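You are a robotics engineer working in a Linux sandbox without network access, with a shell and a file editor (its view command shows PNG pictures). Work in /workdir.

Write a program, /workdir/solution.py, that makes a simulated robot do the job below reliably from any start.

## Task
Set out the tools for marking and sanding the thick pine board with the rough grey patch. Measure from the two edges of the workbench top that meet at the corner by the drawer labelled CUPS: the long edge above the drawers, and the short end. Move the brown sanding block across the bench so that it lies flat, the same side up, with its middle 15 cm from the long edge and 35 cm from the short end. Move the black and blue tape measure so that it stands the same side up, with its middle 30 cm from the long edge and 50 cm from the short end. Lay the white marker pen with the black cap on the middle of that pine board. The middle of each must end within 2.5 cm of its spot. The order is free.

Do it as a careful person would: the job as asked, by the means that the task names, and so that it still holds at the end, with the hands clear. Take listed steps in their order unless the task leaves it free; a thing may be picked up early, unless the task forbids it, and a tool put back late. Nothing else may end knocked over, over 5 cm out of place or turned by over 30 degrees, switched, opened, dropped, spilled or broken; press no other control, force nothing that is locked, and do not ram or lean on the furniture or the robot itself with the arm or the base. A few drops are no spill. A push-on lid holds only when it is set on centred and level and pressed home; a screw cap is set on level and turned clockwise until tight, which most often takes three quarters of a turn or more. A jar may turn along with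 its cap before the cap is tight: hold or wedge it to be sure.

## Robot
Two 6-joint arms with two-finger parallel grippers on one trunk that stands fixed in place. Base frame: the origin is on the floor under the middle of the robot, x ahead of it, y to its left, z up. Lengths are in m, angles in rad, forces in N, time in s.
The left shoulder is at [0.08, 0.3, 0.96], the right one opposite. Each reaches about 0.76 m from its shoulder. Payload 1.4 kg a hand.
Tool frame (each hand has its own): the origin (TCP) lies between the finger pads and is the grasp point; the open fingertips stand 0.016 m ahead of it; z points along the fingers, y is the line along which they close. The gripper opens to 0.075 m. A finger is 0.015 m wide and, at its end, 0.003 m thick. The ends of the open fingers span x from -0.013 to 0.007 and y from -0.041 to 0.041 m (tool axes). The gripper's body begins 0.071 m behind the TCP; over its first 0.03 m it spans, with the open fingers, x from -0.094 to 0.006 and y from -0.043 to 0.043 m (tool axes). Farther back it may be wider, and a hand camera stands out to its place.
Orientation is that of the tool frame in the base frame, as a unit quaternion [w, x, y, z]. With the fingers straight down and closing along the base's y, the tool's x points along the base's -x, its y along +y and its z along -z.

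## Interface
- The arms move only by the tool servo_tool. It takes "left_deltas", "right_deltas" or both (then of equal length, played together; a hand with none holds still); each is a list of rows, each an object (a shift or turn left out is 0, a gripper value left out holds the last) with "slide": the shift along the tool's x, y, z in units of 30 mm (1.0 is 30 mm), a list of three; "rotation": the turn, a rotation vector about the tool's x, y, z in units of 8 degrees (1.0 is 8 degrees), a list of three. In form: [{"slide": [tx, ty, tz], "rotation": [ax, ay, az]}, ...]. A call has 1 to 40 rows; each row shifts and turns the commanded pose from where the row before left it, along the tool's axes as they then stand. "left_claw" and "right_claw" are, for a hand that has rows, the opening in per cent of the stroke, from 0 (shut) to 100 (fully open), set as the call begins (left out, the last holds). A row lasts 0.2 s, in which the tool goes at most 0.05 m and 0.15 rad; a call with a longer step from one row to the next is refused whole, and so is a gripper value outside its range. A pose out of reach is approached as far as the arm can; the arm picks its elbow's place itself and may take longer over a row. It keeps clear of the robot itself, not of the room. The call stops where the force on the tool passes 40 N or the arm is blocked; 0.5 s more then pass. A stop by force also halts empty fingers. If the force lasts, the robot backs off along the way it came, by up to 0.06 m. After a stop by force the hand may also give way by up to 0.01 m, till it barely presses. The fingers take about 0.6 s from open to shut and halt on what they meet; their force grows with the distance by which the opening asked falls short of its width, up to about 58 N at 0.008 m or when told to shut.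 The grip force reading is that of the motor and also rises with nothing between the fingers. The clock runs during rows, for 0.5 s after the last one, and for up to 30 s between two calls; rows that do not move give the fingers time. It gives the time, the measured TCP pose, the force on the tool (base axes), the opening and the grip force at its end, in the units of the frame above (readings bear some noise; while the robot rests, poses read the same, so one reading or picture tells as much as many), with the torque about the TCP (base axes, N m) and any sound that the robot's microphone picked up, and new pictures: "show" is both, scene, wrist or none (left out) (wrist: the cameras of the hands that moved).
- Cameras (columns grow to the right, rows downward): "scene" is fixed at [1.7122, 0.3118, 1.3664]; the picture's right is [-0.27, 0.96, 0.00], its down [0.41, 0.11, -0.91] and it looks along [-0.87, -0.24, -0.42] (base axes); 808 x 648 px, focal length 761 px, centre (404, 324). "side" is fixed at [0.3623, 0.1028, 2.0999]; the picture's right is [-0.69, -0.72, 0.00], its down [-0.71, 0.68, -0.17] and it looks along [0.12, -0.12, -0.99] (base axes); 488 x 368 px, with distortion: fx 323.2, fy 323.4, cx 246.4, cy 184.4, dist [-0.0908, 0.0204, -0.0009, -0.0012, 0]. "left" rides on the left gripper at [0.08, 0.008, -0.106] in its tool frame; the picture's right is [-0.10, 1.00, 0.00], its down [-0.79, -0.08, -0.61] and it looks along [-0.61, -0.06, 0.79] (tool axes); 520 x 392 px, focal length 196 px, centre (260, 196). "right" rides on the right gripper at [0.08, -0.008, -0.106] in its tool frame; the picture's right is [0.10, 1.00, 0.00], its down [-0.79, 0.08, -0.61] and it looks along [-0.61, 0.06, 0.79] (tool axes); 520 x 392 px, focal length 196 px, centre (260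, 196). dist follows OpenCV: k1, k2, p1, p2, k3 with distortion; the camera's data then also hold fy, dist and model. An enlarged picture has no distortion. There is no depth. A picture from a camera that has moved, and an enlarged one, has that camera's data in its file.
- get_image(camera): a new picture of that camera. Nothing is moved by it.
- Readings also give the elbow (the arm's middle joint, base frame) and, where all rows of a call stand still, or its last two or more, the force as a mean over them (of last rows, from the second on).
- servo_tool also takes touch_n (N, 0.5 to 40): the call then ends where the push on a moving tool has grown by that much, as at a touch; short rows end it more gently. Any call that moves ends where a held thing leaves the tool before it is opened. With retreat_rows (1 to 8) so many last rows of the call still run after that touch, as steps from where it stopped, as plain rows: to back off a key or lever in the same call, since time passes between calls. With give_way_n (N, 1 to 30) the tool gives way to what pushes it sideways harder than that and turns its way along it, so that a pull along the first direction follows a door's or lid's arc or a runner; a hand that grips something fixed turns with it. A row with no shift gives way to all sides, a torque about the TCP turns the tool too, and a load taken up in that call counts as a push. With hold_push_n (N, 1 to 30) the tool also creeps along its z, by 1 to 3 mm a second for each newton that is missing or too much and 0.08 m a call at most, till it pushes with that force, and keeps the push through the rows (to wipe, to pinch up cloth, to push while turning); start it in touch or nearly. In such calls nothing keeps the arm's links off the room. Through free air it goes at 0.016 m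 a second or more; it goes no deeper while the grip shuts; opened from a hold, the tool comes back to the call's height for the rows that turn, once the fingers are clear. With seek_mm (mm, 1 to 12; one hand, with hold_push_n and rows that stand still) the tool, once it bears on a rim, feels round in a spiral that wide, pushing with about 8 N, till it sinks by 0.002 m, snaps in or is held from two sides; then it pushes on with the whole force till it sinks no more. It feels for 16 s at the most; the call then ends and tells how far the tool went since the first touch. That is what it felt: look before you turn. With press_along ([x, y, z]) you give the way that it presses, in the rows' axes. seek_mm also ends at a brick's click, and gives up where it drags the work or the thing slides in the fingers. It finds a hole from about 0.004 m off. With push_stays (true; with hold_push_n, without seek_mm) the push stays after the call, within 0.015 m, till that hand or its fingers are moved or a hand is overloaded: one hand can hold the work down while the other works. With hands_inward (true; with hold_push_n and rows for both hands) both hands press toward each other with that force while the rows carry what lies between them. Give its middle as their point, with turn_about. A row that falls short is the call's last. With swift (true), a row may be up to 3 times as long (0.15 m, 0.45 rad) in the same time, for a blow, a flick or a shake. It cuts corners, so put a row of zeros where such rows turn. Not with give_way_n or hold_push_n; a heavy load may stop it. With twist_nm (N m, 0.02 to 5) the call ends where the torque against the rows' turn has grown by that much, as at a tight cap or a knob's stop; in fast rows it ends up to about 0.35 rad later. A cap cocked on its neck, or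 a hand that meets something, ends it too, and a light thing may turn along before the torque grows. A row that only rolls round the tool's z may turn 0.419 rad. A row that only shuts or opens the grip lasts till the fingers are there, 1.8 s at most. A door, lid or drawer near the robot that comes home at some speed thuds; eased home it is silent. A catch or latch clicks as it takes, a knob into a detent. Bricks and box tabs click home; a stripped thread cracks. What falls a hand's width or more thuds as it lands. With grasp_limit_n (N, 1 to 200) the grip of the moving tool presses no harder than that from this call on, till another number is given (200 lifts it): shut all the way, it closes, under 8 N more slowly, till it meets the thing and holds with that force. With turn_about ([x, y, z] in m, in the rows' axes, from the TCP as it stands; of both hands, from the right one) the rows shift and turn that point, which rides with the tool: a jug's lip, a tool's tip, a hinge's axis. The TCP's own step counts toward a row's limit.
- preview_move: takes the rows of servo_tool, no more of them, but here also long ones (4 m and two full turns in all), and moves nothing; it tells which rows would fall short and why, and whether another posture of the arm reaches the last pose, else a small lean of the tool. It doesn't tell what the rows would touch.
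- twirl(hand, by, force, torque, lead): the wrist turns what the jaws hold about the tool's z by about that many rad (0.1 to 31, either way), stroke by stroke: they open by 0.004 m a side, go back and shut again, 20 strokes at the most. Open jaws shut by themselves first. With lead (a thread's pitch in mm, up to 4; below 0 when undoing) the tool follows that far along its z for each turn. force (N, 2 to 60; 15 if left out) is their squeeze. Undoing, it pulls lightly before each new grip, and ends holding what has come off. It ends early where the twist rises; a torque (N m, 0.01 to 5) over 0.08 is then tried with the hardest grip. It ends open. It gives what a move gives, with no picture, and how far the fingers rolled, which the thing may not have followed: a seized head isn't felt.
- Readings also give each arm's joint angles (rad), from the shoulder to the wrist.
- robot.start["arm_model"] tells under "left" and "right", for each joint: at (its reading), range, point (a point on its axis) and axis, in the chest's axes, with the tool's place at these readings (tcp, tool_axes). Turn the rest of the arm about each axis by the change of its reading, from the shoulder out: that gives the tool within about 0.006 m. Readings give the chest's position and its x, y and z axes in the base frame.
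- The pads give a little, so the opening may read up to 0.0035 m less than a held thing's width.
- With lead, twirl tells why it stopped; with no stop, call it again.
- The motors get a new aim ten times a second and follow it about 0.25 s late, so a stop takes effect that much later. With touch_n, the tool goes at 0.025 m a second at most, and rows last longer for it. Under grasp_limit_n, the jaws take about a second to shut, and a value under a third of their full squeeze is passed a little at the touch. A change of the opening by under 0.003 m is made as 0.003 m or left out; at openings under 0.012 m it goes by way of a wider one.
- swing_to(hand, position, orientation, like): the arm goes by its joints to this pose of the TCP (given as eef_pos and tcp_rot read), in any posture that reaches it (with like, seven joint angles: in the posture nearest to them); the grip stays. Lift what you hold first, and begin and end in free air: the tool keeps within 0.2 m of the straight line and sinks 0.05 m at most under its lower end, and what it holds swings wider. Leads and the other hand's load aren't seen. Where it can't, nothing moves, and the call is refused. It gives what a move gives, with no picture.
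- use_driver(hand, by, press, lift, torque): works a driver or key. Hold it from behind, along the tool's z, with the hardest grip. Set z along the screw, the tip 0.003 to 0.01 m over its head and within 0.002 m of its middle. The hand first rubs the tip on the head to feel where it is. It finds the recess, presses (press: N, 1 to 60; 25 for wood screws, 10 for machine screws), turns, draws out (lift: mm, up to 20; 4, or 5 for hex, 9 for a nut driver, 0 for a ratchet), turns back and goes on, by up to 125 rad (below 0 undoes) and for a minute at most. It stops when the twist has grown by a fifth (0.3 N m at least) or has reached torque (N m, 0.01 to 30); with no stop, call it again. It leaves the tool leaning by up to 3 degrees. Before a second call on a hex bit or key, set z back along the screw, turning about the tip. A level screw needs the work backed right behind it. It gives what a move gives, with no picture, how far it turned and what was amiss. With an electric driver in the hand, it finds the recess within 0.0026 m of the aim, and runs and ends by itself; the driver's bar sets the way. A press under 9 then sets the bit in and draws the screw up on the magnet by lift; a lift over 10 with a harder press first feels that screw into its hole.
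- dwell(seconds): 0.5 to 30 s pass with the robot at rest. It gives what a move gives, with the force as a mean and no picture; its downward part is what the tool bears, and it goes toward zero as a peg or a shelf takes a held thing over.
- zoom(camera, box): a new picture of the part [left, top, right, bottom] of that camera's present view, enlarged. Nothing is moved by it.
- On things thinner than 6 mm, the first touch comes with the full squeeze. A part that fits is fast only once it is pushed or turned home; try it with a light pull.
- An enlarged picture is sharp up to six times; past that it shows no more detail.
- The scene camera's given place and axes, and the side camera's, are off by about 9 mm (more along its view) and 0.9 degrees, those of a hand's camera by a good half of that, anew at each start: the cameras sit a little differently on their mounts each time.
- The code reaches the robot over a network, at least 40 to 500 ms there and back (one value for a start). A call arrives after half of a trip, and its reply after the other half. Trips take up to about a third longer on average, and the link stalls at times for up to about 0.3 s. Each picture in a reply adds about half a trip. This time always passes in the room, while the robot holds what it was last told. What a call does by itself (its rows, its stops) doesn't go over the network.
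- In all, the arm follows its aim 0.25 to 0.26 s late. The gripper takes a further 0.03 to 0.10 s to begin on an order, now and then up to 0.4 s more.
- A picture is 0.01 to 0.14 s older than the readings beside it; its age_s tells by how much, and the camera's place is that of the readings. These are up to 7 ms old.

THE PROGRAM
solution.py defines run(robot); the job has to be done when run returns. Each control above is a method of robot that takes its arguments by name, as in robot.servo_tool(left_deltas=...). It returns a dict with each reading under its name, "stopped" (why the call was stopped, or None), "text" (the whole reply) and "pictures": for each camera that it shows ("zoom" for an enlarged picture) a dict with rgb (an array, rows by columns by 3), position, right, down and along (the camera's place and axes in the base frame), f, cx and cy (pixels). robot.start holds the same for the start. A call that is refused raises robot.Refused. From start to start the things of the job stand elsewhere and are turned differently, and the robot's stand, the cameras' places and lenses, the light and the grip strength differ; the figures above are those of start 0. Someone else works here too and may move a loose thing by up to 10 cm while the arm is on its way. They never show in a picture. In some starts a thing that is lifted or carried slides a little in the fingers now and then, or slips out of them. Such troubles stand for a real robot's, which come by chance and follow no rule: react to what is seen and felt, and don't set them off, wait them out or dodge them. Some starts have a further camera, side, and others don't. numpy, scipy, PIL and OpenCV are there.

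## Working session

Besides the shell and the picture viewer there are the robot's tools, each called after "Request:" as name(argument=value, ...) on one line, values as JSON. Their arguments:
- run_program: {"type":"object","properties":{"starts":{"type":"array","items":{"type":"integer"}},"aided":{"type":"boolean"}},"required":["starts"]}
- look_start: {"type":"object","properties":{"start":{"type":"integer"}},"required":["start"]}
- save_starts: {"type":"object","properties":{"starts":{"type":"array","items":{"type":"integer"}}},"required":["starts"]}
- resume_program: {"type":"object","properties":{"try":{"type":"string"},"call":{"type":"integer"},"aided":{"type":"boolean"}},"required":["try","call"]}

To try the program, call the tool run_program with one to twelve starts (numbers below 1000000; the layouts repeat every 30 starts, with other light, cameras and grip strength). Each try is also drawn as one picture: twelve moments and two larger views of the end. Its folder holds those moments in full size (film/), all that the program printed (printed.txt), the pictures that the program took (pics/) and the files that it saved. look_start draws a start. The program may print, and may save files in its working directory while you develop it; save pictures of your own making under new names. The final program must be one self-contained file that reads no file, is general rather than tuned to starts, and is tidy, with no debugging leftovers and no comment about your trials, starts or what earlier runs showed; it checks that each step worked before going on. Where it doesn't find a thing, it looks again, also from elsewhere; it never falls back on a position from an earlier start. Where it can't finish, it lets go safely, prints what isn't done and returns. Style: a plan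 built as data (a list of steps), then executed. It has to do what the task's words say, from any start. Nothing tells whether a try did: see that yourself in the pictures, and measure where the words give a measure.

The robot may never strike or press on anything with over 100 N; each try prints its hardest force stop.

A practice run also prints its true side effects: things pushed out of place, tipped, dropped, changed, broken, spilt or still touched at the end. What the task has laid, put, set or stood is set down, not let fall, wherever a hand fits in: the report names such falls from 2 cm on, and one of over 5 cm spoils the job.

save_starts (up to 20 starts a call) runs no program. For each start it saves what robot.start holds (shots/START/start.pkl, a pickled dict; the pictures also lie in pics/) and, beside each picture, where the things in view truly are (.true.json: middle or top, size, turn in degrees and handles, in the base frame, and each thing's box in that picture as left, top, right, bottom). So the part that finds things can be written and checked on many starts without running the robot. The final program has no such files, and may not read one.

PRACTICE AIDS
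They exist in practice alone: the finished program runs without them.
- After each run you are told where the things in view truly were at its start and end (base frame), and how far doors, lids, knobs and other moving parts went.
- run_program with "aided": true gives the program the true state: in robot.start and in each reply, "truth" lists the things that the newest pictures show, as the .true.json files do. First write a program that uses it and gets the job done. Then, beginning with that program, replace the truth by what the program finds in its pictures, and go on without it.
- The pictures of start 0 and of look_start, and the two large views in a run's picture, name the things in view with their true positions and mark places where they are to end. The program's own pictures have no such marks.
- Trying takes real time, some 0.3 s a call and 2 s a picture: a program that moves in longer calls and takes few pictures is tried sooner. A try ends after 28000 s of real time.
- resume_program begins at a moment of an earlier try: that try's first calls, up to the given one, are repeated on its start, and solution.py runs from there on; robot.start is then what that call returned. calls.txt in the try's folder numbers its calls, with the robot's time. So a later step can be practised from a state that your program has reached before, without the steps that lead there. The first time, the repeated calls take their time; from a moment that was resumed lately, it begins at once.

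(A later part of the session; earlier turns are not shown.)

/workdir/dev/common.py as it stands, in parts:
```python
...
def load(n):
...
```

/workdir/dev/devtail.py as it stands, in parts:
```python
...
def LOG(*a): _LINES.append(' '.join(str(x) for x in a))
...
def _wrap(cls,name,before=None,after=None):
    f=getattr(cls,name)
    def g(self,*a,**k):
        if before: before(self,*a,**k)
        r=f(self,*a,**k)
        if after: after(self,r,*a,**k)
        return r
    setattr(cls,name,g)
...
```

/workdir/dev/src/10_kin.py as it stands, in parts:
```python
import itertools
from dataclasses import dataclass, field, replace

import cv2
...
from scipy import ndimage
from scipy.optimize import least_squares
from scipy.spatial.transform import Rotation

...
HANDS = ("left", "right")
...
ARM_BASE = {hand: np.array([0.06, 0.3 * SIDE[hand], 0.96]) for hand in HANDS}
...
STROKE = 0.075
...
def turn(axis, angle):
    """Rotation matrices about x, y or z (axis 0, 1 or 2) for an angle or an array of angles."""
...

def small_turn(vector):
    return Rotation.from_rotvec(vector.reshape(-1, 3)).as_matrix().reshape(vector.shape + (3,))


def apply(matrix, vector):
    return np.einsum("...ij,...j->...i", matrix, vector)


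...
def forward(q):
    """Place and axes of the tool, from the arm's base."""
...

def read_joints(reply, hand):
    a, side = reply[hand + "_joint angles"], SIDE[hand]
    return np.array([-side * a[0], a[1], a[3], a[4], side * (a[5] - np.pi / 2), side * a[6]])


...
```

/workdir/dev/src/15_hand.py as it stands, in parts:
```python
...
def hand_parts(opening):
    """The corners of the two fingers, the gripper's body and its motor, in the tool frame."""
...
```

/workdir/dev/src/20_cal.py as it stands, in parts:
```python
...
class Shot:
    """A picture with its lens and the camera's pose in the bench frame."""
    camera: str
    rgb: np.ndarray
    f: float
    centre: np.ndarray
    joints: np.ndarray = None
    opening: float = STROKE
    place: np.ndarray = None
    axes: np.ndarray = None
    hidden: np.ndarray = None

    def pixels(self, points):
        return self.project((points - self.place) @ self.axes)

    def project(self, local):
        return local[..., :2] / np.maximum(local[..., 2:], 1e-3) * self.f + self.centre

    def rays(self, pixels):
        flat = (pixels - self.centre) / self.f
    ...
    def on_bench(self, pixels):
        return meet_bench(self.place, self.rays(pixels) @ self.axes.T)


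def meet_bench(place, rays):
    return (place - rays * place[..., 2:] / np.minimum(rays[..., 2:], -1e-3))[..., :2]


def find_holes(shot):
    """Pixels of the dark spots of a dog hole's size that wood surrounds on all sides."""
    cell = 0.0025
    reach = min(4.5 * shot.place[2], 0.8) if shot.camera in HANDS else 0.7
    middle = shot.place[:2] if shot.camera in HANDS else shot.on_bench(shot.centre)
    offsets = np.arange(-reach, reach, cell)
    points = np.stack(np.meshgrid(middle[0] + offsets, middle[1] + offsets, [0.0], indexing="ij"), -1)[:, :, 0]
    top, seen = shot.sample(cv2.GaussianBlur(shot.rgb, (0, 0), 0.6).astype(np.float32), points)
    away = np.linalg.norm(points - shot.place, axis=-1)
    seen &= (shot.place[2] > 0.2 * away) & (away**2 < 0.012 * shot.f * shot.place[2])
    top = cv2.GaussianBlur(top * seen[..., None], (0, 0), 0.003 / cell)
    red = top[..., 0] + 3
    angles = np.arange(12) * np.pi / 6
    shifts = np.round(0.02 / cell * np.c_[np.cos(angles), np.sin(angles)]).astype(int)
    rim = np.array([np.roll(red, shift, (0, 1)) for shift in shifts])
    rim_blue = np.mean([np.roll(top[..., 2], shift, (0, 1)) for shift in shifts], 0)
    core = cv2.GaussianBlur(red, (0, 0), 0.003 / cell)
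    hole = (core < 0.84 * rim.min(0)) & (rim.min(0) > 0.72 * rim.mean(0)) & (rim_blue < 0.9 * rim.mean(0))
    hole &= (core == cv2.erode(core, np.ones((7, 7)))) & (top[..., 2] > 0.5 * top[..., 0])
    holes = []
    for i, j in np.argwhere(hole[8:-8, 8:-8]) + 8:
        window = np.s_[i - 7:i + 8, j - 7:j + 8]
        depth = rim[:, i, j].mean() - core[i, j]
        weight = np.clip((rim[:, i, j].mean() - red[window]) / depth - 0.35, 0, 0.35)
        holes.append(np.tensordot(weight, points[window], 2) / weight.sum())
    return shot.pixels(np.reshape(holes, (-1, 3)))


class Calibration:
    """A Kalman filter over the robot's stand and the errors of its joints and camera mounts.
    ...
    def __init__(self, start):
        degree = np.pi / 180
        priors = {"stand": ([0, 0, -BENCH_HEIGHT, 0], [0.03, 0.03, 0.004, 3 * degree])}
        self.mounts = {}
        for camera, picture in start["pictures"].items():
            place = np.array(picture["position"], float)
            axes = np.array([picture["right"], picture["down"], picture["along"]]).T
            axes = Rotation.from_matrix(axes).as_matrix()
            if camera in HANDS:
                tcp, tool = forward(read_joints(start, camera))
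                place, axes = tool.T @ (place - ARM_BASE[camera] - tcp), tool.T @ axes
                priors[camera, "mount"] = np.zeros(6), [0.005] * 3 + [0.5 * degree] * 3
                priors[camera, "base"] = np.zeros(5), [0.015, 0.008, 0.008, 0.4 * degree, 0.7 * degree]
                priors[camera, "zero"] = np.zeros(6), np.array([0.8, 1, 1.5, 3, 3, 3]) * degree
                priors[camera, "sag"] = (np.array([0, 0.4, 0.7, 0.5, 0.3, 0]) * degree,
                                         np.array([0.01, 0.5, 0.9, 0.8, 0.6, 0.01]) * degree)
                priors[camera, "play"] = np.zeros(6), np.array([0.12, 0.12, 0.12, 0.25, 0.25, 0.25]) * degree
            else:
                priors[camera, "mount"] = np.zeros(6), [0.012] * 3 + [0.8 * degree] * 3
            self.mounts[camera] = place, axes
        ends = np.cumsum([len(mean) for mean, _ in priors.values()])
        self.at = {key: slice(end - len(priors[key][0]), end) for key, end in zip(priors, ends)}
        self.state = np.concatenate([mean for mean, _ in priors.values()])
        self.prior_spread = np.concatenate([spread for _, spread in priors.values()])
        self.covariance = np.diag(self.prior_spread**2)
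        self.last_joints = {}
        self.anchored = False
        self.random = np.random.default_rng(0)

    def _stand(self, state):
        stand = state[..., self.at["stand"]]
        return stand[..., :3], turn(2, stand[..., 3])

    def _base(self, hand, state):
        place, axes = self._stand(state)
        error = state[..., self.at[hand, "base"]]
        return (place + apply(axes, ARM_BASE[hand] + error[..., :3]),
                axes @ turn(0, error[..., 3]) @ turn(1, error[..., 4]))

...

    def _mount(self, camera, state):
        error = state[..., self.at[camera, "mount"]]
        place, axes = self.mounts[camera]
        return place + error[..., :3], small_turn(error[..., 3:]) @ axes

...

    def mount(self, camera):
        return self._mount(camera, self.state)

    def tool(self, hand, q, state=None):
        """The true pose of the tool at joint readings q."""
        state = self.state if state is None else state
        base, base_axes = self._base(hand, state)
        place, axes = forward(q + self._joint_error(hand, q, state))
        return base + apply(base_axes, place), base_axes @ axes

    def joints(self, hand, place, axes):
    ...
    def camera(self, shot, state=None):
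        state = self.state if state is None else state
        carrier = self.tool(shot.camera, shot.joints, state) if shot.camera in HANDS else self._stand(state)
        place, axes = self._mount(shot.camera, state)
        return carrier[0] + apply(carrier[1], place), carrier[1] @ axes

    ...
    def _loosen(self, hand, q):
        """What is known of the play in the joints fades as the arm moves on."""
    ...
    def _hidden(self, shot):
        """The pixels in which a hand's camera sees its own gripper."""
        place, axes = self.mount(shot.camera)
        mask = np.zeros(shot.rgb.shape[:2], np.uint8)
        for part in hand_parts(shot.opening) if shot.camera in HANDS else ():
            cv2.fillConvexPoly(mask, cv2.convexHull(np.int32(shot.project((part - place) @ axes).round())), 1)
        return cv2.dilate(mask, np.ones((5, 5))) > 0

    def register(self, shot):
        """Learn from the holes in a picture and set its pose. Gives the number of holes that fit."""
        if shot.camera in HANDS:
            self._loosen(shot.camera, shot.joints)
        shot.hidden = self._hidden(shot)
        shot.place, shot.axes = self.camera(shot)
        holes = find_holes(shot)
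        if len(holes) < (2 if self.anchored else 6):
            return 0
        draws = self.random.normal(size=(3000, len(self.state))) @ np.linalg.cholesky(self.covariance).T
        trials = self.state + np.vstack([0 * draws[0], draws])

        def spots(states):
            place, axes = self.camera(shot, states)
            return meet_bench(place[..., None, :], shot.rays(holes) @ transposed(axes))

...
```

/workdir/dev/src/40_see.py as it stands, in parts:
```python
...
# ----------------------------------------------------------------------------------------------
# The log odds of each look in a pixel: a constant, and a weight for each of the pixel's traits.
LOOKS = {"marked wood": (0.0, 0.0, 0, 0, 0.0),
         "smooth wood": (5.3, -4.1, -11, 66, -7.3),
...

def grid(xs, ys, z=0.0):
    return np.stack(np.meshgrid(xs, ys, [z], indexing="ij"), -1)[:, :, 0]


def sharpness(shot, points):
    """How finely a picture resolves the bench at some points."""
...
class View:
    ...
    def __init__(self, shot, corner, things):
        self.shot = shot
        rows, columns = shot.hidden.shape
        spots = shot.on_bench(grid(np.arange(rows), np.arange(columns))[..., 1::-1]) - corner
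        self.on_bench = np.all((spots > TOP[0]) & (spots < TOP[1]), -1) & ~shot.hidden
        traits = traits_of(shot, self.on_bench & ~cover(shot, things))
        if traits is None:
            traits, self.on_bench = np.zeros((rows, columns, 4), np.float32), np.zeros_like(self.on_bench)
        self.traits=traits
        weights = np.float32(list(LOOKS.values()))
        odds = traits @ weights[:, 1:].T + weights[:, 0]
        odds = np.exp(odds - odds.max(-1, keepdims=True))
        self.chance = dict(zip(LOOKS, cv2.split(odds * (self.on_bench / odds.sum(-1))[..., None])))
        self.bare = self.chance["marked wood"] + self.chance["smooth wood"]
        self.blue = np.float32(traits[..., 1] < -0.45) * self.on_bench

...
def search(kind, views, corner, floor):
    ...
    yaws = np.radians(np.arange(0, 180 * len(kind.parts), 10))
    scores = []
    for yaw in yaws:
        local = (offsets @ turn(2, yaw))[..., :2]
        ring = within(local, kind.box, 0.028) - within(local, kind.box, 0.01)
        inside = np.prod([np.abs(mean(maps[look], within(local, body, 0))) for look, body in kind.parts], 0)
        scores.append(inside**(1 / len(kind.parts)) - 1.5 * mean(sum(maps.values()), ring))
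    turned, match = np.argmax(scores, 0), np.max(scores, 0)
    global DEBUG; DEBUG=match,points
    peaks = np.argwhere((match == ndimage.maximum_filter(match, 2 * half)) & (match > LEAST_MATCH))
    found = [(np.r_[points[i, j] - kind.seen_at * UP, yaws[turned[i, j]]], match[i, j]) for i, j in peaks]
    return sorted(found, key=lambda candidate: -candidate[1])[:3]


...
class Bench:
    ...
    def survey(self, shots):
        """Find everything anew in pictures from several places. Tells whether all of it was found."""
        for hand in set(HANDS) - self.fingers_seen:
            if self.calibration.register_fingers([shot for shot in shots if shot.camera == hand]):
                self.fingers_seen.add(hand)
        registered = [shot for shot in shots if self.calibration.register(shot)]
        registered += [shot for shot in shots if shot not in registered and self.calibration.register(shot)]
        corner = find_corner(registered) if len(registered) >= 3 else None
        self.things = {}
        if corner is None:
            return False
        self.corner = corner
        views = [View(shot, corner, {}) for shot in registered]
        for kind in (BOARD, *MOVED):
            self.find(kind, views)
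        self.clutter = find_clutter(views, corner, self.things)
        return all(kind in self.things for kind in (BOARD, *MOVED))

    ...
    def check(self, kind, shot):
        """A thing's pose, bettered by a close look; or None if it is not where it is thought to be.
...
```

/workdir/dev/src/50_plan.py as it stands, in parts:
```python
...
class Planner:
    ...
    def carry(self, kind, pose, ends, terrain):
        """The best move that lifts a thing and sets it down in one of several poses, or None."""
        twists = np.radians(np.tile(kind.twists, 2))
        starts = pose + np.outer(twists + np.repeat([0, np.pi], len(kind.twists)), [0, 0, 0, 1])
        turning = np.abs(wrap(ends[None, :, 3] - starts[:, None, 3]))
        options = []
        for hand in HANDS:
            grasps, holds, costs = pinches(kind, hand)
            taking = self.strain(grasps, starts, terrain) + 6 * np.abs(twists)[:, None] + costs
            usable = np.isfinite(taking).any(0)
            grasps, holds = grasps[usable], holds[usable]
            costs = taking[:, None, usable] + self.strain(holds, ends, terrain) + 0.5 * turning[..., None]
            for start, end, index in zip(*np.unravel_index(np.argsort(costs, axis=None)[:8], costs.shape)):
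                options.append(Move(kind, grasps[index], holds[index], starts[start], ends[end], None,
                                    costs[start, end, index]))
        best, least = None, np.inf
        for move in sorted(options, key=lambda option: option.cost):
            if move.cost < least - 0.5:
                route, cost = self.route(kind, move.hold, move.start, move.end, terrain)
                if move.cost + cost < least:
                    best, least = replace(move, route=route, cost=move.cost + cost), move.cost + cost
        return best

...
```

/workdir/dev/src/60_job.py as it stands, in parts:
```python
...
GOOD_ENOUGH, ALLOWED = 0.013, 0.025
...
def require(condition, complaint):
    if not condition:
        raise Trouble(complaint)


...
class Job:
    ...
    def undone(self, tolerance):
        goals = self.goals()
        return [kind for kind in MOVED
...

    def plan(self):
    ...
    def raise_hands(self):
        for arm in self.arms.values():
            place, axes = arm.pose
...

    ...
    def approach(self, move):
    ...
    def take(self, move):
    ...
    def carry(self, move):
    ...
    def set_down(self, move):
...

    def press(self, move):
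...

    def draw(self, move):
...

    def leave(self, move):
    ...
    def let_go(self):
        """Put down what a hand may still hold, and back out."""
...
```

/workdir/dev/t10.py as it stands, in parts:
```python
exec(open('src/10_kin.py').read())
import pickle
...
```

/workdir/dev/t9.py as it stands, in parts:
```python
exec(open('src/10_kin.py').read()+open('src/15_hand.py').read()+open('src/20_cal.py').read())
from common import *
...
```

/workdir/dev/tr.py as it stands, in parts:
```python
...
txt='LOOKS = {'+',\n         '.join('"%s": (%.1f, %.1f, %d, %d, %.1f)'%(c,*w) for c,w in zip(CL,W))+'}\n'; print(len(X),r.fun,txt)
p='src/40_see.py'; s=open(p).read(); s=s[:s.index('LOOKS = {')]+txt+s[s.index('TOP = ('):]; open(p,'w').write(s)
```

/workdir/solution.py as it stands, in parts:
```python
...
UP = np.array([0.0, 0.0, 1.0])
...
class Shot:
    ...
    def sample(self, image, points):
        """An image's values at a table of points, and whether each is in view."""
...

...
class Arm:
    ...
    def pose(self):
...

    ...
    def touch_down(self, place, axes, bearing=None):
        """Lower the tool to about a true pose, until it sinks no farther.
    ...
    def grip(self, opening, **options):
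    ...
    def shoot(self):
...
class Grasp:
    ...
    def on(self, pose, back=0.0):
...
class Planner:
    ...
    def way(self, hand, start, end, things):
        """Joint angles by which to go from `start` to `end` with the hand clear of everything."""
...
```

```bash
cd /workdir; cat dev/src/60_job.py; cat dev/devtail.py; cat dev/res.py
```

```text
# ----------------------------------------------------------------------------------------------
# The job.
# ----------------------------------------------------------------------------------------------
FROM_CORNER = {BLOCK: (0.15, -0.35), TAPE: (0.30, -0.50)}  # from the long edge, from the short end
GOOD_ENOUGH, ALLOWED = 0.013, 0.025
ARRIVED = 0.012  # how near the hand has to come to its place on a thing
GRIP_FORCE = 35
ROUNDS = 12
CARRYING = ("approach", "take", "carry", "set_down", "leave")
DRAGGING = ("approach", "press", "draw", "leave")


class Trouble(Exception):
    """A step has not worked out; the bench has to be looked at anew."""


def require(condition, complaint):
    if not condition:
        raise Trouble(complaint)


@dataclass
class Step:
    action: str
    move: Move


class Job:
    def __init__(self, robot):
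        self.calibration = Calibration(robot.start)
        self.arms = {hand: Arm(robot, hand, self.calibration) for hand in HANDS}
        self.bench = Bench(self.calibration)
        self.failed = []        # grasps that have not worked
        self.busy = None        # the move for which a hand is down among the things
        self.free_trail = 0.0   # how far the empty hand sank below its command

    def planner(self, margin=MARGINS[0]):
        return Planner(self.calibration, self.bench, self.failed, margin)

    def goals(self):
        """The spots of the things that have been found."""
        things = self.bench.things
        goals = {kind: np.r_[self.bench.corner + offset, 0.0]
                 for kind, offset in FROM_CORNER.items() if kind in things}
        if BOARD in things and MARKER in things:
            goals[MARKER] = np.r_[things[BOARD][:2], BOARD.size[2]]
        return goals

    def undone(self, tolerance):
        goals = self.goals()
        return [kind for kind in MOVED
                if kind not in goals or np.linalg.norm(self.bench.things[kind][:3] - goals[kind]) > tolerance]

    def plan(self):
        goals = self.goals()
        goals = {kind: goals[kind] for kind in self.undone(GOOD_ENOUGH) if kind in goals}
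        for margin in MARGINS:
            moves = self.planner(margin).moves(self.bench.things, goals)
            if moves:
                return [Step(action, move) for move in moves for action in (DRAGGING if move.dragged else CARRYING)]
        return []

    def travel(self, hand, q):
        arm = self.arms[hand]
        for stop in self.planner().way(hand, arm.joints, q, self.bench.things):
            require(arm.swing(stop), f"the {hand} arm was stopped on its way")

    def park(self, hand):
        if np.abs(self.arms[hand].joints - posture(hand, *PARKED)).max() > 0.1:
            self.travel(hand, posture(hand, *PARKED))

    def raise_hands(self):
        for arm in self.arms.values():
            place, axes = arm.pose
            if place[2] < 0.1:
                arm.slide(np.r_[place[:2], 0.125], axes, step=0.025)

    def survey(self, views):
        """Look over the bench with both hands' cameras. Tells whether everything was found."""
        shots = []
        for hand, other in zip(HANDS, HANDS[::-1]):
            self.park(other)
            for view in views:
                self.travel(hand, posture(hand, *view))
                shots.append(self.arms[hand].shoot())
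        self.park(HANDS[-1])
        return self.bench.survey(shots)

    def look_and_plan(self):
        """The steps that are left. Where something is missing or has no way, it looks from elsewhere too."""
        for views in (VIEWS, OTHER_VIEWS):
            if self.survey(views):
                plan = self.plan()
                if plan or not self.undone(GOOD_ENOUGH):
                    return plan
        return self.plan()

    def follow_thing(self, move):
        """Look at the thing from close by, and shift the move's start to where it is."""
        pose = self.bench.check(move.kind, self.arms[move.grasp.hand].shoot())
        require(pose is not None, f"the {move.kind.name} is no longer where it was")
        shift = pose - self.bench.things[move.kind]
        self.bench.things[move.kind], move.start = pose, move.start + shift

    def check_grip(self, move):
        width = self.arms[move.grasp.hand].opening
        require(-0.008 < width - move.kind.size[1] < 0.012, f"the {move.kind.name} is not in the fingers")

    def approach(self, move):
        hand, arm = move.grasp.hand, self.arms[move.grasp.hand]
        self.park(HANDS[1 - HANDS.index(hand)])
        self.travel(hand, self.calibration.joints(hand, *move.grasp.on(move.start, READY))[0])
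        self.busy = move
        self.follow_thing(move)
        for back in (READY, READY / 2):
            require(arm.settle(*move.grasp.on(move.start, back)), f"the {hand} hand was held up")
        self.follow_thing(move)
        arm.settle(*move.grasp.on(move.start, READY / 2))

    def take(self, move):
        arm = self.arms[move.grasp.hand]
        place, axes = move.grasp.on(move.start)
        if place[2] + lowest_tip(axes[None])[0, 2] < move.start[2] + 0.002:
            arm.touch_down(place, axes)
        else:
            arm.settle(place, axes)
        require(np.linalg.norm(arm.pose[0] - place) < ARRIVED, f"the fingers did not get round the {move.kind.name}")
        self.free_trail = arm.trail[2]
        arm.grip(0.0, grasp_limit_n=GRIP_FORCE)
        self.check_grip(move)
        taken = arm.pose[0] - place
        move.hold = replace(move.hold, place=move.hold.place + turn(2, move.start[3]).T @ taken * [1, 0, 1])

    def carry(self, move):
        arm = self.arms[move.grasp.hand]
        shift = np.r_[move.start[:2] - move.route[0, :2], 0, 0]
        route = move.route + np.outer(np.linspace(1, 0, len(move.route)), shift)
        easing = 0.0
        for leg in [route[:1], *np.array_split(route[1:], 4)]:
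            places, axes = move.hold.on(leg)
            height = arm.pose[0][2]
            through = arm.trace(places, axes, 0.012, arm.trail - easing * UP)
            if through and arm.pose[0][2] < places[-1, 2] - 0.006:
                through = arm.slide(places[-1], axes[-1])
            self.check_grip(move)
            require(through, f"the carrying of the {move.kind.name} was stopped")
            # The friction that holds a rising arm back lets go once it moves on.
            easing = 0.003 if arm.pose[0][2] > height + 0.005 else 0.0

    def set_down(self, move):
        arm = self.arms[move.grasp.hand]
        arm.touch_down(*move.hold.on(move.end), bearing=self.free_trail)
        arm.grip(STROKE)

    def press(self, move):
        arm = self.arms[move.grasp.hand]
        place, axes = move.grasp.on(move.start)
        arm.grip(0.0, grasp_limit_n=GRIP_FORCE)
        arm.touch_down(place, axes)
        require(np.linalg.norm(arm.pose[0] - place) < ARRIVED, f"the fingers did not meet the {move.kind.name}")

    def draw(self, move):
        arm = self.arms[move.grasp.hand]
        place, axes = move.grasp.on(move.end)
        trail = arm.trail - 0.012 * UP
        arm.slide(*arm.pose, 0.005, trail)
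        require(arm.slide(place, axes, 0.006, trail), f"the drawing of the {move.kind.name} was stopped")
        arm.slide(arm.pose[0] + LIFT * UP, axes, trail=0.0)

    def leave(self, move):
        arm = self.arms[move.grasp.hand]
        place, axes = arm.pose
        arm.slide(place - READY * axes[:, 2], axes, trail=0.0)
        if move.dragged:
            arm.grip(STROKE)
        self.busy = None
        self.bench.things[move.kind] = move.end
        require(self.bench.check(move.kind, arm.shoot()) is not None, f"the {move.kind.name} is not where it was put")

    def let_go(self):
        """Put down what a hand may still hold, and back out."""
        move, self.busy = self.busy, None
        if move is None:
            return
        self.failed.append((move.grasp.hand, *move.grasp.on(move.start)))
        arm = self.arms[move.grasp.hand]
        place, axes = arm.pose
        if 0.005 < arm.opening < STROKE - 0.005:
            floor = -self.planner(0.0).terrain_for(move.kind, self.bench.things).gap(np.r_[place[:2], 0][None])
            arm.touch_down(np.r_[place[:2], floor + move.hold.place[2]], axes, bearing=self.free_trail)
            arm.grip(STROKE)
        place, axes = arm.pose
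        clear = move.grasp.on(move.start, READY)[0][2]
        arm.slide(place + axes[:, 2] * max(clear - place[2], 0) / axes[2, 2], axes, trail=0.0)
        arm.grip(STROKE)


def run(robot):
    job = Job(robot)
    job.raise_hands()
    for rounds_left in reversed(range(ROUNDS)):
        try:
            plan = job.look_and_plan()
            if not plan or not rounds_left:
                break
            for step in plan:
                getattr(job, step.action)(step.move)
        except (Trouble, robot.Refused) as trouble:
            print(f"Looking again: {trouble}.")
            job.let_go()
    for kind in job.undone(ALLOWED):
        print(f"Not done: the {kind.name} is not in its place.")


import pickle, functools, traceback, time as _time
_LINES=[]
def LOG(*a): _LINES.append(' '.join(str(x) for x in a))
np.set_printoptions(precision=1,suppress=True,linewidth=200)
class Recorder:
    def __init__(s, robot):
        s._r=robot; s.start=robot.start; s.Refused=robot.Refused; s.log=[('start',{},robot.start,'')]; s.truth={}; s.tag=''; s._see(robot.start)
    def _see(s,r):
        for t in r.get('truth') or []: s.truth[t['name']]=t
    def __getattr__(s,name):
        f=getattr(s._r,name)
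        def call(**kw):
            r=f(**kw); s.log.append((name,{k:v for k,v in kw.items() if 'deltas' not in k},r,s.tag)); s._see(r)
            if r.get('stopped') or 'out of reach' in r.get('text',''): LOG('   !!',len(s.log)-1,r.get('stopped') or [l for l in r['text'].split('\n') if 'out of reach' in l])
            return r
        return call
def show(m):
    g=m.grasp; return '%s%s c%.1f L%.0f o%.0f z%.0f y%.0f>%.0f h%.0f'%(m.kind.name[:2],'~' if m.dragged else '',m.cost,np.degrees(np.arccos(-g.axes[2,2])),-g.place[0]*1000,g.place[2]*1000,np.degrees(wrap(m.start[3])),np.degrees(wrap(m.end[3])),m.route[0,2]*1000)+g.hand[0].upper()
def _wrap(cls,name,before=None,after=None):
    f=getattr(cls,name)
    def g(self,*a,**k):
        if before: before(self,*a,**k)
        r=f(self,*a,**k)
        if after: after(self,r,*a,**k)
        return r
    setattr(cls,name,g)
def _slid(arm,r,places,axes,*a,**k):
    p,R=arm.pose; LOG('     #%d err'%(len(arm.robot.log)-1),(p-places[-1])*1000,np.degrees(Rotation.from_matrix(R@axes[-1].T).as_rotvec()),'z %.1f'%(p[2]*1000),'trail',arm.trail*1000,'F',np.array(arm.reply[arm.hand+'_wrist_force']),'open %.1f'%(arm.opening*1000))
_wrap(Arm,'trace',after=_slid)
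_wrap(Arm,'grip',after=lambda arm,r,*a,**k: LOG('     grip %.1f %.0fN z %.1f'%(arm.opening*1000,arm.reply[arm.hand+'_grip_force'],arm.pose[0][2]*1000)))
def _begin(name):
    def f(job,move=None):
        r=job.arms['left'].robot; r.tag=(name,move.kind.name if move else None); LOG(name,show(move) if move and name=='approach' else '','#%d'%len(r.log))
    return f
def _end(job,res,move):
    r=job.arms['left'].robot
    if r.truth and 'side' in r.start['pictures']:
        r.get_image(camera='side'); t=r.truth[move.kind.name]; LOG('   true',(np.array(t['centre'])-_origin(job.bench)-np.r_[move.end[:2],0])*1000,t['yaw'],t['tilt'])
def _origin(b):
    e=_R[0].truth['workbench end']['top']; return np.r_[np.array([e[0]-0.49,e[1]+0.21])-b.corner,0.9]
for _n in ('approach','take','carry','set_down','press','draw','leave'): _wrap(Job,_n,before=_begin(_n),after=_end)
def _sv(job,views): r=job.arms['left'].robot; r.tag=('survey',None); LOG('survey',' #%d'%len(r.log),'OTHER' if views is not VIEWS else '')
def _sv_end(job,res,views):
    r=job.arms['left'].robot; b=job.bench
    LOG('   found',res,*[k.name[:2]+str(np.r_[(p[:2]-b.corner)*1000,p[2]*1000,np.degrees(wrap(p[3]))].round()) for k,p in b.things.items()])
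    if r.truth:
        if 'side' in r.start['pictures']: r.get_image(camera='side')
        r.get_image(camera='scene')
        if b.things: LOG('   seen-true',*[k.name[:2]+str(((p[:2]+_origin(b)[:2]-r.truth[k.name]['centre'][:2])*1000).round()) for k,p in b.things.items()])
_wrap(Job,'survey',before=_sv,after=_sv_end)
_wrap(Job,'let_go',before=lambda job: LOG('let_go'))
_wrap(Calibration,'register',after=lambda c,r,s: _H.append(r))
_H=[]; _R=[]; _refine=refine
def refine(kind,pose,views,others,trust=0.0):
    p,f=_refine(kind,pose,views,others,trust)
    if trust: LOG('   check',kind.name[:2],'holes',_H[-1],'fit %.2f'%f,np.r_[(turn(2,pose[3]).T@(p-pose)[:3])[:2]*1000,np.degrees(p[3]-pose[3])])
    elif len(views)>1: LOG('   cand',kind.name[:2],'fit %.2f'%f,_H[-len(views):] if kind==BOARD else '')
    return p,f
_run=run
def run(robot):
    robot=Recorder(robot); _R.append(robot); t0=_time.process_time()
    try: _run(robot)
    except Exception: LOG(traceback.format_exc()); print(traceback.format_exc()[-600:])
    LOG('cpu',_time.process_time()-t0)
    open('log.txt','w').write('\n'.join(_LINES)+'\n'); pickle.dump(robot.log,open('log.pkl','wb'))
import sys,glob,re,numpy as np,pickle
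for d in sorted(glob.glob(f'/workdir/runs/{sys.argv[1]}_start*'),key=lambda d:int(d.split('start')[-1])):
    t=open(d+'/log.txt').read(); pr=open(d+'/printed.txt').read().strip().replace('\n',' ')
    fits=[float(x) for x in re.findall(r'check .. holes \d+ fit (\S+)',t)]
    print(d.split('start')[-1],'|'.join(' '.join(np.array(l[9:].split(' #')[0].split())[[0,2,-1]]) for l in t.split('\n') if l.startswith('approach')),'surveys',len(re.findall(r'^survey',t,re.M)),'other',t.count('OTHER'),'!!',t.count('!!'),'fit',sorted(fits)[:2],pr.replace('Looking again: ','')[:300])
```

```bash
cd /workdir/dev; cp -r src src_run011; python - <<'E'
import re
def sub(path, pairs):
    t=open(path).read()
    for a,b in pairs:
        assert t.count(a)==1,(path,a,t.count(a))
        t=t.replace(a,b)
    open(path,'w').write(t)

sub('src/10_kin.py',[
('''import itertools
from dataclasses import dataclass, field, replace
''','''"""Set out the sanding block, the tape measure and the marker pen on the workbench.

The hands' cameras look over the bench from several places. The grid of dog holes in its top tells
where the cameras and the fingers truly are; the pictures then give the corner to measure from, the
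things of the job and the clutter. From these a plan is built, a list of steps, and carried out.
Every step is checked. After a failed check, and at the end, the bench is looked over anew, and
what is not in its place is planned again.
"""
import itertools
from dataclasses import dataclass, replace
'''),
('from scipy.optimize import least_squares\n',''),
('''def small_turn(vector):
''','''def small_turn(vector):
    """Rotation matrices for rotation vectors."""
'''),
('''def read_joints(reply, hand):
''','''def read_joints(reply, hand):
    """The six joint angles in a reply, counted as above."""
'''),
])
t=open('src/10_kin.py').read().rstrip('\n')+'\n'; open('src/10_kin.py','w').write(t)

sub('src/20_cal.py',[
('''    """A picture with its lens and the camera's pose in the bench frame."""
    camera: str
    rgb: np.ndarray
    f: float
    centre: np.ndarray
    joints: np.ndarray = None
    opening: float = STROKE
    place: np.ndarray = None
    axes: np.ndarray = None
    hidden: np.ndarray = None
''','''    """A picture from a hand's camera. Calibration.register adds the camera's pose and its blind spot."""
    hand: str
    rgb: np.ndarray
    f: float
    centre: np.ndarray
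    joints: np.ndarray
    opening: float
    place: np.ndarray = None
    axes: np.ndarray = None
    hidden: np.ndarray = None
'''),
('''def meet_bench(place, rays):
''','''def grid(xs, ys):
    return np.stack(np.meshgrid(xs, ys, [0.0], indexing="ij"), -1)[:, :, 0]


def meet_bench(place, rays):
'''),
('''    reach = min(4.5 * shot.place[2], 0.8) if shot.camera in HANDS else 0.7
    middle = shot.place[:2] if shot.camera in HANDS else shot.on_bench(shot.centre)
    offsets = np.arange(-reach, reach, cell)
    points = np.stack(np.meshgrid(middle[0] + offsets, middle[1] + offsets, [0.0], indexing="ij"), -1)[:, :, 0]
''','''    reach = min(4.5 * shot.place[2], 0.8)
    offsets = np.arange(-reach, reach, cell)
    points = grid(shot.place[0] + offsets, shot.place[1] + offsets)
'''),
('''        for camera, picture in start["pictures"].items():
            place = np.array(picture["position"], float)
            axes = np.array([picture["right"], picture["down"], picture["along"]]).T
            axes = Rotation.from_matrix(axes).as_matrix()
            if camera in HANDS:
                tcp, tool = forward(read_joints(start, camera))
                place, axes = tool.T @ (place - ARM_BASE[camera] - tcp), tool.T @ axes
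                priors[camera, "mount"] = np.zeros(6), [0.005] * 3 + [0.5 * degree] * 3
                priors[camera, "base"] = np.zeros(5), [0.015, 0.008, 0.008, 0.4 * degree, 0.7 * degree]
                priors[camera, "zero"] = np.zeros(6), np.array([0.8, 1, 1.5, 3, 3, 3]) * degree
                priors[camera, "sag"] = (np.array([0, 0.4, 0.7, 0.5, 0.3, 0]) * degree,
                                         np.array([0.01, 0.5, 0.9, 0.8, 0.6, 0.01]) * degree)
                priors[camera, "play"] = np.zeros(6), np.array([0.12, 0.12, 0.12, 0.25, 0.25, 0.25]) * degree
            else:
                priors[camera, "mount"] = np.zeros(6), [0.012] * 3 + [0.8 * degree] * 3
            self.mounts[camera] = place, axes
''','''        for hand in HANDS:
            picture = start["pictures"][hand]
            axes = np.array([picture["right"], picture["down"], picture["along"]]).T
            tcp, tool = forward(read_joints(start, hand))
            self.mounts[hand] = (tool.T @ (np.array(picture["position"]) - ARM_BASE[hand] - tcp),
                                 tool.T @ Rotation.from_matrix(axes).as_matrix())
            priors[hand, "mount"] = np.zeros(6), [0.005] * 3 + [0.5 * degree] * 3
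            priors[hand, "base"] = np.zeros(5), [0.015, 0.008, 0.008, 0.4 * degree, 0.7 * degree]
            priors[hand, "zero"] = np.zeros(6), np.array([0.8, 1, 1.5, 3, 3, 3]) * degree
            priors[hand, "sag"] = (np.array([0, 0.4, 0.7, 0.5, 0.3, 0]) * degree,
                                   np.array([0.01, 0.5, 0.9, 0.8, 0.6, 0.01]) * degree)
            priors[hand, "play"] = np.zeros(6), np.array([0.12, 0.12, 0.12, 0.25, 0.25, 0.25]) * degree
'''),
('''    def _stand(self, state):
        stand = state[..., self.at["stand"]]
        return stand[..., :3], turn(2, stand[..., 3])

    def _base(self, hand, state):
        place, axes = self._stand(state)
        error = state[..., self.at[hand, "base"]]
        return (place + apply(axes, ARM_BASE[hand] + error[..., :3]),
''','''    def _base(self, hand, state):
        stand, error = state[..., self.at["stand"]], state[..., self.at[hand, "base"]]
        axes = turn(2, stand[..., 3])
        return (stand[..., :3] + apply(axes, ARM_BASE[hand] + error[..., :3]),
'''),
('''    def _mount(self, camera, state):
        error = state[..., self.at[camera, "mount"]]
        place, axes = self.mounts[camera]
''','''    def _mount(self, hand, state):
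        error = state[..., self.at[hand, "mount"]]
        place, axes = self.mounts[hand]
'''),
('''    def mount(self, camera):
        return self._mount(camera, self.state)
''','''    def mount(self, hand):
        """The pose of a hand's camera in its tool frame."""
        return self._mount(hand, self.state)
'''),
('''        state = self.state if state is None else state
        carrier = self.tool(shot.camera, shot.joints, state) if shot.camera in HANDS else self._stand(state)
        place, axes = self._mount(shot.camera, state)
        return carrier[0] + apply(carrier[1], place), carrier[1] @ axes
''','''        """The true pose of the camera that took a shot."""
        state = self.state if state is None else state
        tcp, tool = self.tool(shot.hand, shot.joints, state)
        place, axes = self._mount(shot.hand, state)
        return tcp + apply(tool, place), tool @ axes
'''),
('''        for part in hand_parts(shot.opening) if shot.camera in HANDS else ():
''','''        for part in hand_parts(shot.opening):
'''),
('''        if shot.camera in HANDS:
            self._loosen(shot.camera, shot.joints)
''','''        self._loosen(shot.hand, shot.joints)
'''),
])
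t=open('src/20_cal.py').read().replace('shot.camera','shot.hand'); open('src/20_cal.py','w').write(t)

sub('src/40_see.py',[
('''# The log odds of each look in a pixel: a constant, and a weight for each of the pixel's traits.
''','''# The log odds of each look in a pixel: a constant, then the weights of the pixel's brightness,
# saturation, redness and grain, each measured against the bare wood around it.
'''),
('''def grid(xs, ys, z=0.0):
    return np.stack(np.meshgrid(xs, ys, [z], indexing="ij"), -1)[:, :, 0]


''',''),
('        self.traits=traits\n',''),
('    global DEBUG; DEBUG=match,points\n',''),
('shot.camera == hand','shot.hand == hand'),
])
E
grep -n "camera" src/*.py | grep -v '"""' | head -30
for f in src/*.py; do echo "== $f"; head -3 $f | cat -A | cut -c1-60; tail -2 $f | cat -A | cut -c1-60; done
python - <<'E'
import json,glob,collections
c=collections.Counter()
for s in range(30):
    names=set()
    for f in glob.glob(f'/workdir/shots/{s}/pics/*.true.json'):
        d=json.load(open(f)); d=d if isinstance(d,list) else d.get('things',d)
        for t in d: names.add(t['name'])
    c.update(names)
print(c)
E
```

```text
src/10_kin.py:3:The hands' cameras look over the bench from several places. The grid of dog holes in its top tells
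src/10_kin.py:4:where the cameras and the fingers truly are; the pictures then give the corner to measure from, the
src/15_hand.py:18:def hand_points(opening, camera_mount):
src/15_hand.py:20:    place, axes = camera_mount
src/15_hand.py:21:    camera = place + box_corners((-0.011, -0.011, -0.024), (0.011, 0.011, 0.0)) @ axes.T
src/15_hand.py:26:    return np.vstack([points, *hand_parts(opening), camera])
src/20_cal.py:83:    or a camera truly is in the bench frame.
src/20_cal.py:150:    def camera(self, shot, state=None):
src/20_cal.py:195:        shot.place, shot.axes = self.camera(shot)
src/20_cal.py:203:            place, axes = self.camera(shot, states)
src/20_cal.py:224:                    place, axes = self.camera(shot, states)
src/20_cal.py:235:        shot.place, shot.axes = self.camera(shot)
src/30_arm.py:120:        picture = self.robot.get_image(camera=self.hand)["pictures"][self.hand]
== src/10_kin.py
"""Set out the sanding block, the tape measure and the marke
$
The hands' cameras look over the bench from several places. 
    share = np.linspace(0, 1, int(np.ceil(count)) + 1)[:, No
    return start[0] + share * (end[0] - start[0]), start[1] 
== src/15_hand.py
$
$
def box_corners(low, high):$
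    points = points[np.unique(np.round(points / 0.015), axis
    return np.vstack([points, *hand_parts(opening), camera])
== src/18_things.py
$
$
# ----------------------------------------------------------
    """Points of a thing's frame in the bench frame, for one
    return pose[..., None, :3] + points @ transposed(turn(2,
== src/20_cal.py
$
# ----------------------------------------------------------
# Pictures and calibration. Everything is reckoned in the be
        self.state, self.covariance = state, covariance$
        return True$
== src/30_arm.py
$
$
# ----------------------------------------------------------
        centre = np.array([picture["cx"], picture["cy"]]) - 
        return Shot(self.hand, picture["rgb"], picture["f"],
== src/40_see.py
$
$
# ----------------------------------------------------------
            return None$
        return pose$
== src/50_plan.py
$
$
# ----------------------------------------------------------
        enough = min(0.05, gaps(ways[0])[[0, -1]].min() - 0.
        return max(ways, key=lambda stops: min(gaps(stops).m
== src/60_job.py
$
$
# ----------------------------------------------------------
    for kind in job.undone(ALLOWED):$
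        print(f"Not done: the {kind.name} is not in its plac
Counter({'marker pen': 30, 'workbench end': 30, 'workbench': 30, 'pine board': 30, 'tape measure': 30, 'cups drawer': 30, 'kitchen scale': 30, 'sanding block': 30, 'tools drawer': 29, 'kitchen scale tare button': 24, 'kitchen timer': 19, 'dial': 18, 'tape drawer': 10})
```

```bash
cd /workdir/dev; python - <<'E'
def sub(path, pairs):
    t=open(path).read()
    for a,b in pairs:
        assert t.count(a)==1,(path,a,t.count(a))
        t=t.replace(a,b)
    open(path,'w').write(t)
t=open('src/20_cal.py').read(); open('src/20_cal.py','w').write('\n'+t)
sub('src/60_job.py',[
('''GOOD_ENOUGH, ALLOWED = 0.013, 0.025
ARRIVED = 0.012  # how near the hand has to come to its place on a thing
GRIP_FORCE = 35
ROUNDS = 12
''','''ALLOWED = 0.025      # how far from its spot a thing may end
GOOD_ENOUGH = 0.013  # a thing that is seen farther off than this is moved again
ARRIVED = 0.012      # how near the hand has to come to its place on a thing
GRIP_FORCE = 35
ROUNDS = 12          # of looking, planning and acting, at the most
'''),
('''class Step:
''','''class Step:
    """One line of the plan: the name of a method of Job, and the move that it is part of."""
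'''),
('''class Job:
''','''class Job:
    """Looks, plans, and carries out the steps of a plan."""

'''),
('''    def undone(self, tolerance):
''','''    def undone(self, tolerance):
        """The things that are not known to be at their spots."""
'''),
('''    def plan(self):
''','''    def plan(self):
        """The list of steps for what is not in its place yet."""
'''),
('''    def travel(self, hand, q):
''','''    # Getting about and looking.

    def travel(self, hand, q):
'''),
('''    def raise_hands(self):
        for arm in self.arms.values():
''','''    def clear_hands(self):
        """Have both hands empty and well above the bench."""
        if self.busy:
            self.let_go(self.busy)
            self.busy = None
        for arm in self.arms.values():
'''),
('''    def follow_thing(self, move):
''','''    # The steps of a plan and their checks.

    def follow_thing(self, move):
'''),
('''    def approach(self, move):
''','''    def approach(self, move):
        """Bring the open hand to just short of the thing, steering by its camera."""
'''),
('''    def take(self, move):
''','''    def take(self, move):
        """Close the fingers on the thing, and note where they have got it."""
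'''),
('''    def carry(self, move):
''','''    def carry(self, move):
        """Lift the thing a little and bring it over its spot, making sure of the grip on the way."""
'''),
('''    def set_down(self, move):
        arm = self.arms[move.grasp.hand]
        arm.touch_down(*move.hold.on(move.end), bearing=self.free_trail)
        arm.grip(STROKE)
''','''    def set_down(self, move):
        """Lower the thing until it is borne, and open the fingers."""
        arm = self.arms[move.grasp.hand]
        arm.touch_down(*move.hold.on(move.end), bearing=self.free_trail)
        arm.grip(STROKE)
        require(arm.opening > STROKE - 0.005, f"the fingers have not let go of the {move.kind.name}")
'''),
('''    def press(self, move):
''','''    def press(self, move):
        """Lay the shut fingertips on top of a thing that lies too far off to be gripped."""
'''),
('''    def draw(self, move):
''','''    def draw(self, move):
        """Draw the thing nearer under the fingertips."""
'''),
('''    def leave(self, move):
''','''    def leave(self, move):
        """Back the hand out, and see that the thing is where it was put."""
'''),
('''    def let_go(self):
        """Put down what a hand may still hold, and back out."""
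        move, self.busy = self.busy, None
        if move is None:
            return
''','''    def let_go(self, move):
        """Give up a move: put down what the hand may still hold, and back out."""
'''),
('''    job = Job(robot)
    job.raise_hands()
    for rounds_left in reversed(range(ROUNDS)):
        try:
            plan''','''    job = Job(robot)
    for rounds_left in reversed(range(ROUNDS)):
        try:
            job.clear_hands()
            plan'''),
('''            print(f"Looking again: {trouble}.")
            job.let_go()
''','''            print(f"Looking again: {trouble}.")
'''),
])
sub('devtail.py',[("_wrap(Job,'let_go',before=lambda job: LOG('let_go'))","_wrap(Job,'let_go',before=lambda job,m: LOG('let_go'))")])
E
cat src/*.py devtail.py > ../solution.py; cat src/*.py > /tmp/clean.py; python -m pyflakes /tmp/clean.py 2>&1 | head; awk 'length>110' /tmp/clean.py | wc -l; awk 'length>116' /tmp/clean.py; python -c "import ast;ast.parse(open('/workdir/solution.py').read())"
```

```text
python3.13: No module named pyflakes
18
        votes = sum(np.prod(view.shot.sample(image, points + height * UP), 0) for view, image in zip(views, evidence))
        for bends in (np.zeros((1, 4)), np.array(list(itertools.product(aside, aside, [0], way[3] * np.r_[-1:2] / 4)))):
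        require(np.linalg.norm(arm.pose[0] - place) < ARRIVED, f"the fingers did not get round the {move.kind.name}")
        require(self.bench.check(move.kind, arm.shoot()) is not None, f"the {move.kind.name} is not where it was put")
```

```bash
cd /workdir/dev; python - <<'E'
def sub(path, pairs):
    t=open(path).read()
    for a,b in pairs:
        assert t.count(a)==1,(path,a,t.count(a))
        t=t.replace(a,b)
    open(path,'w').write(t)
sub('src/40_see.py',[
('''        votes = sum(np.prod(view.shot.sample(image, points + height * UP), 0) for view, image in zip(views, evidence))
''','''        votes = sum(np.prod(view.shot.sample(image, points + height * UP), 0)
                    for view, image in zip(views, evidence))
''')])
sub('src/50_plan.py',[
('''        for bends in (np.zeros((1, 4)), np.array(list(itertools.product(aside, aside, [0], way[3] * np.r_[-1:2] / 4)))):
''','''        detours = np.array(list(itertools.product(aside, aside, [0], way[3] * np.array([-0.25, 0, 0.25]))))
        for bends in (np.zeros((1, 4)), detours):
''')])
sub('src/60_job.py',[
('''        require(np.linalg.norm(arm.pose[0] - place) < ARRIVED, f"the fingers did not get round the {move.kind.name}")
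''','''        require(np.linalg.norm(arm.pose[0] - place) < ARRIVED,
                f"the fingers did not get round the {move.kind.name}")
'''),
('''        require(self.bench.check(move.kind, arm.shoot()) is not None, f"the {move.kind.name} is not where it was put")
''','''        require(self.bench.check(move.kind, arm.shoot()) is not None,
                f"the {move.kind.name} is not where it was put")
''')])
E
cat src/*.py devtail.py > ../solution.py; python -c "import ast;ast.parse(open('/workdir/solution.py').read())"
```

```text
(no output)
```

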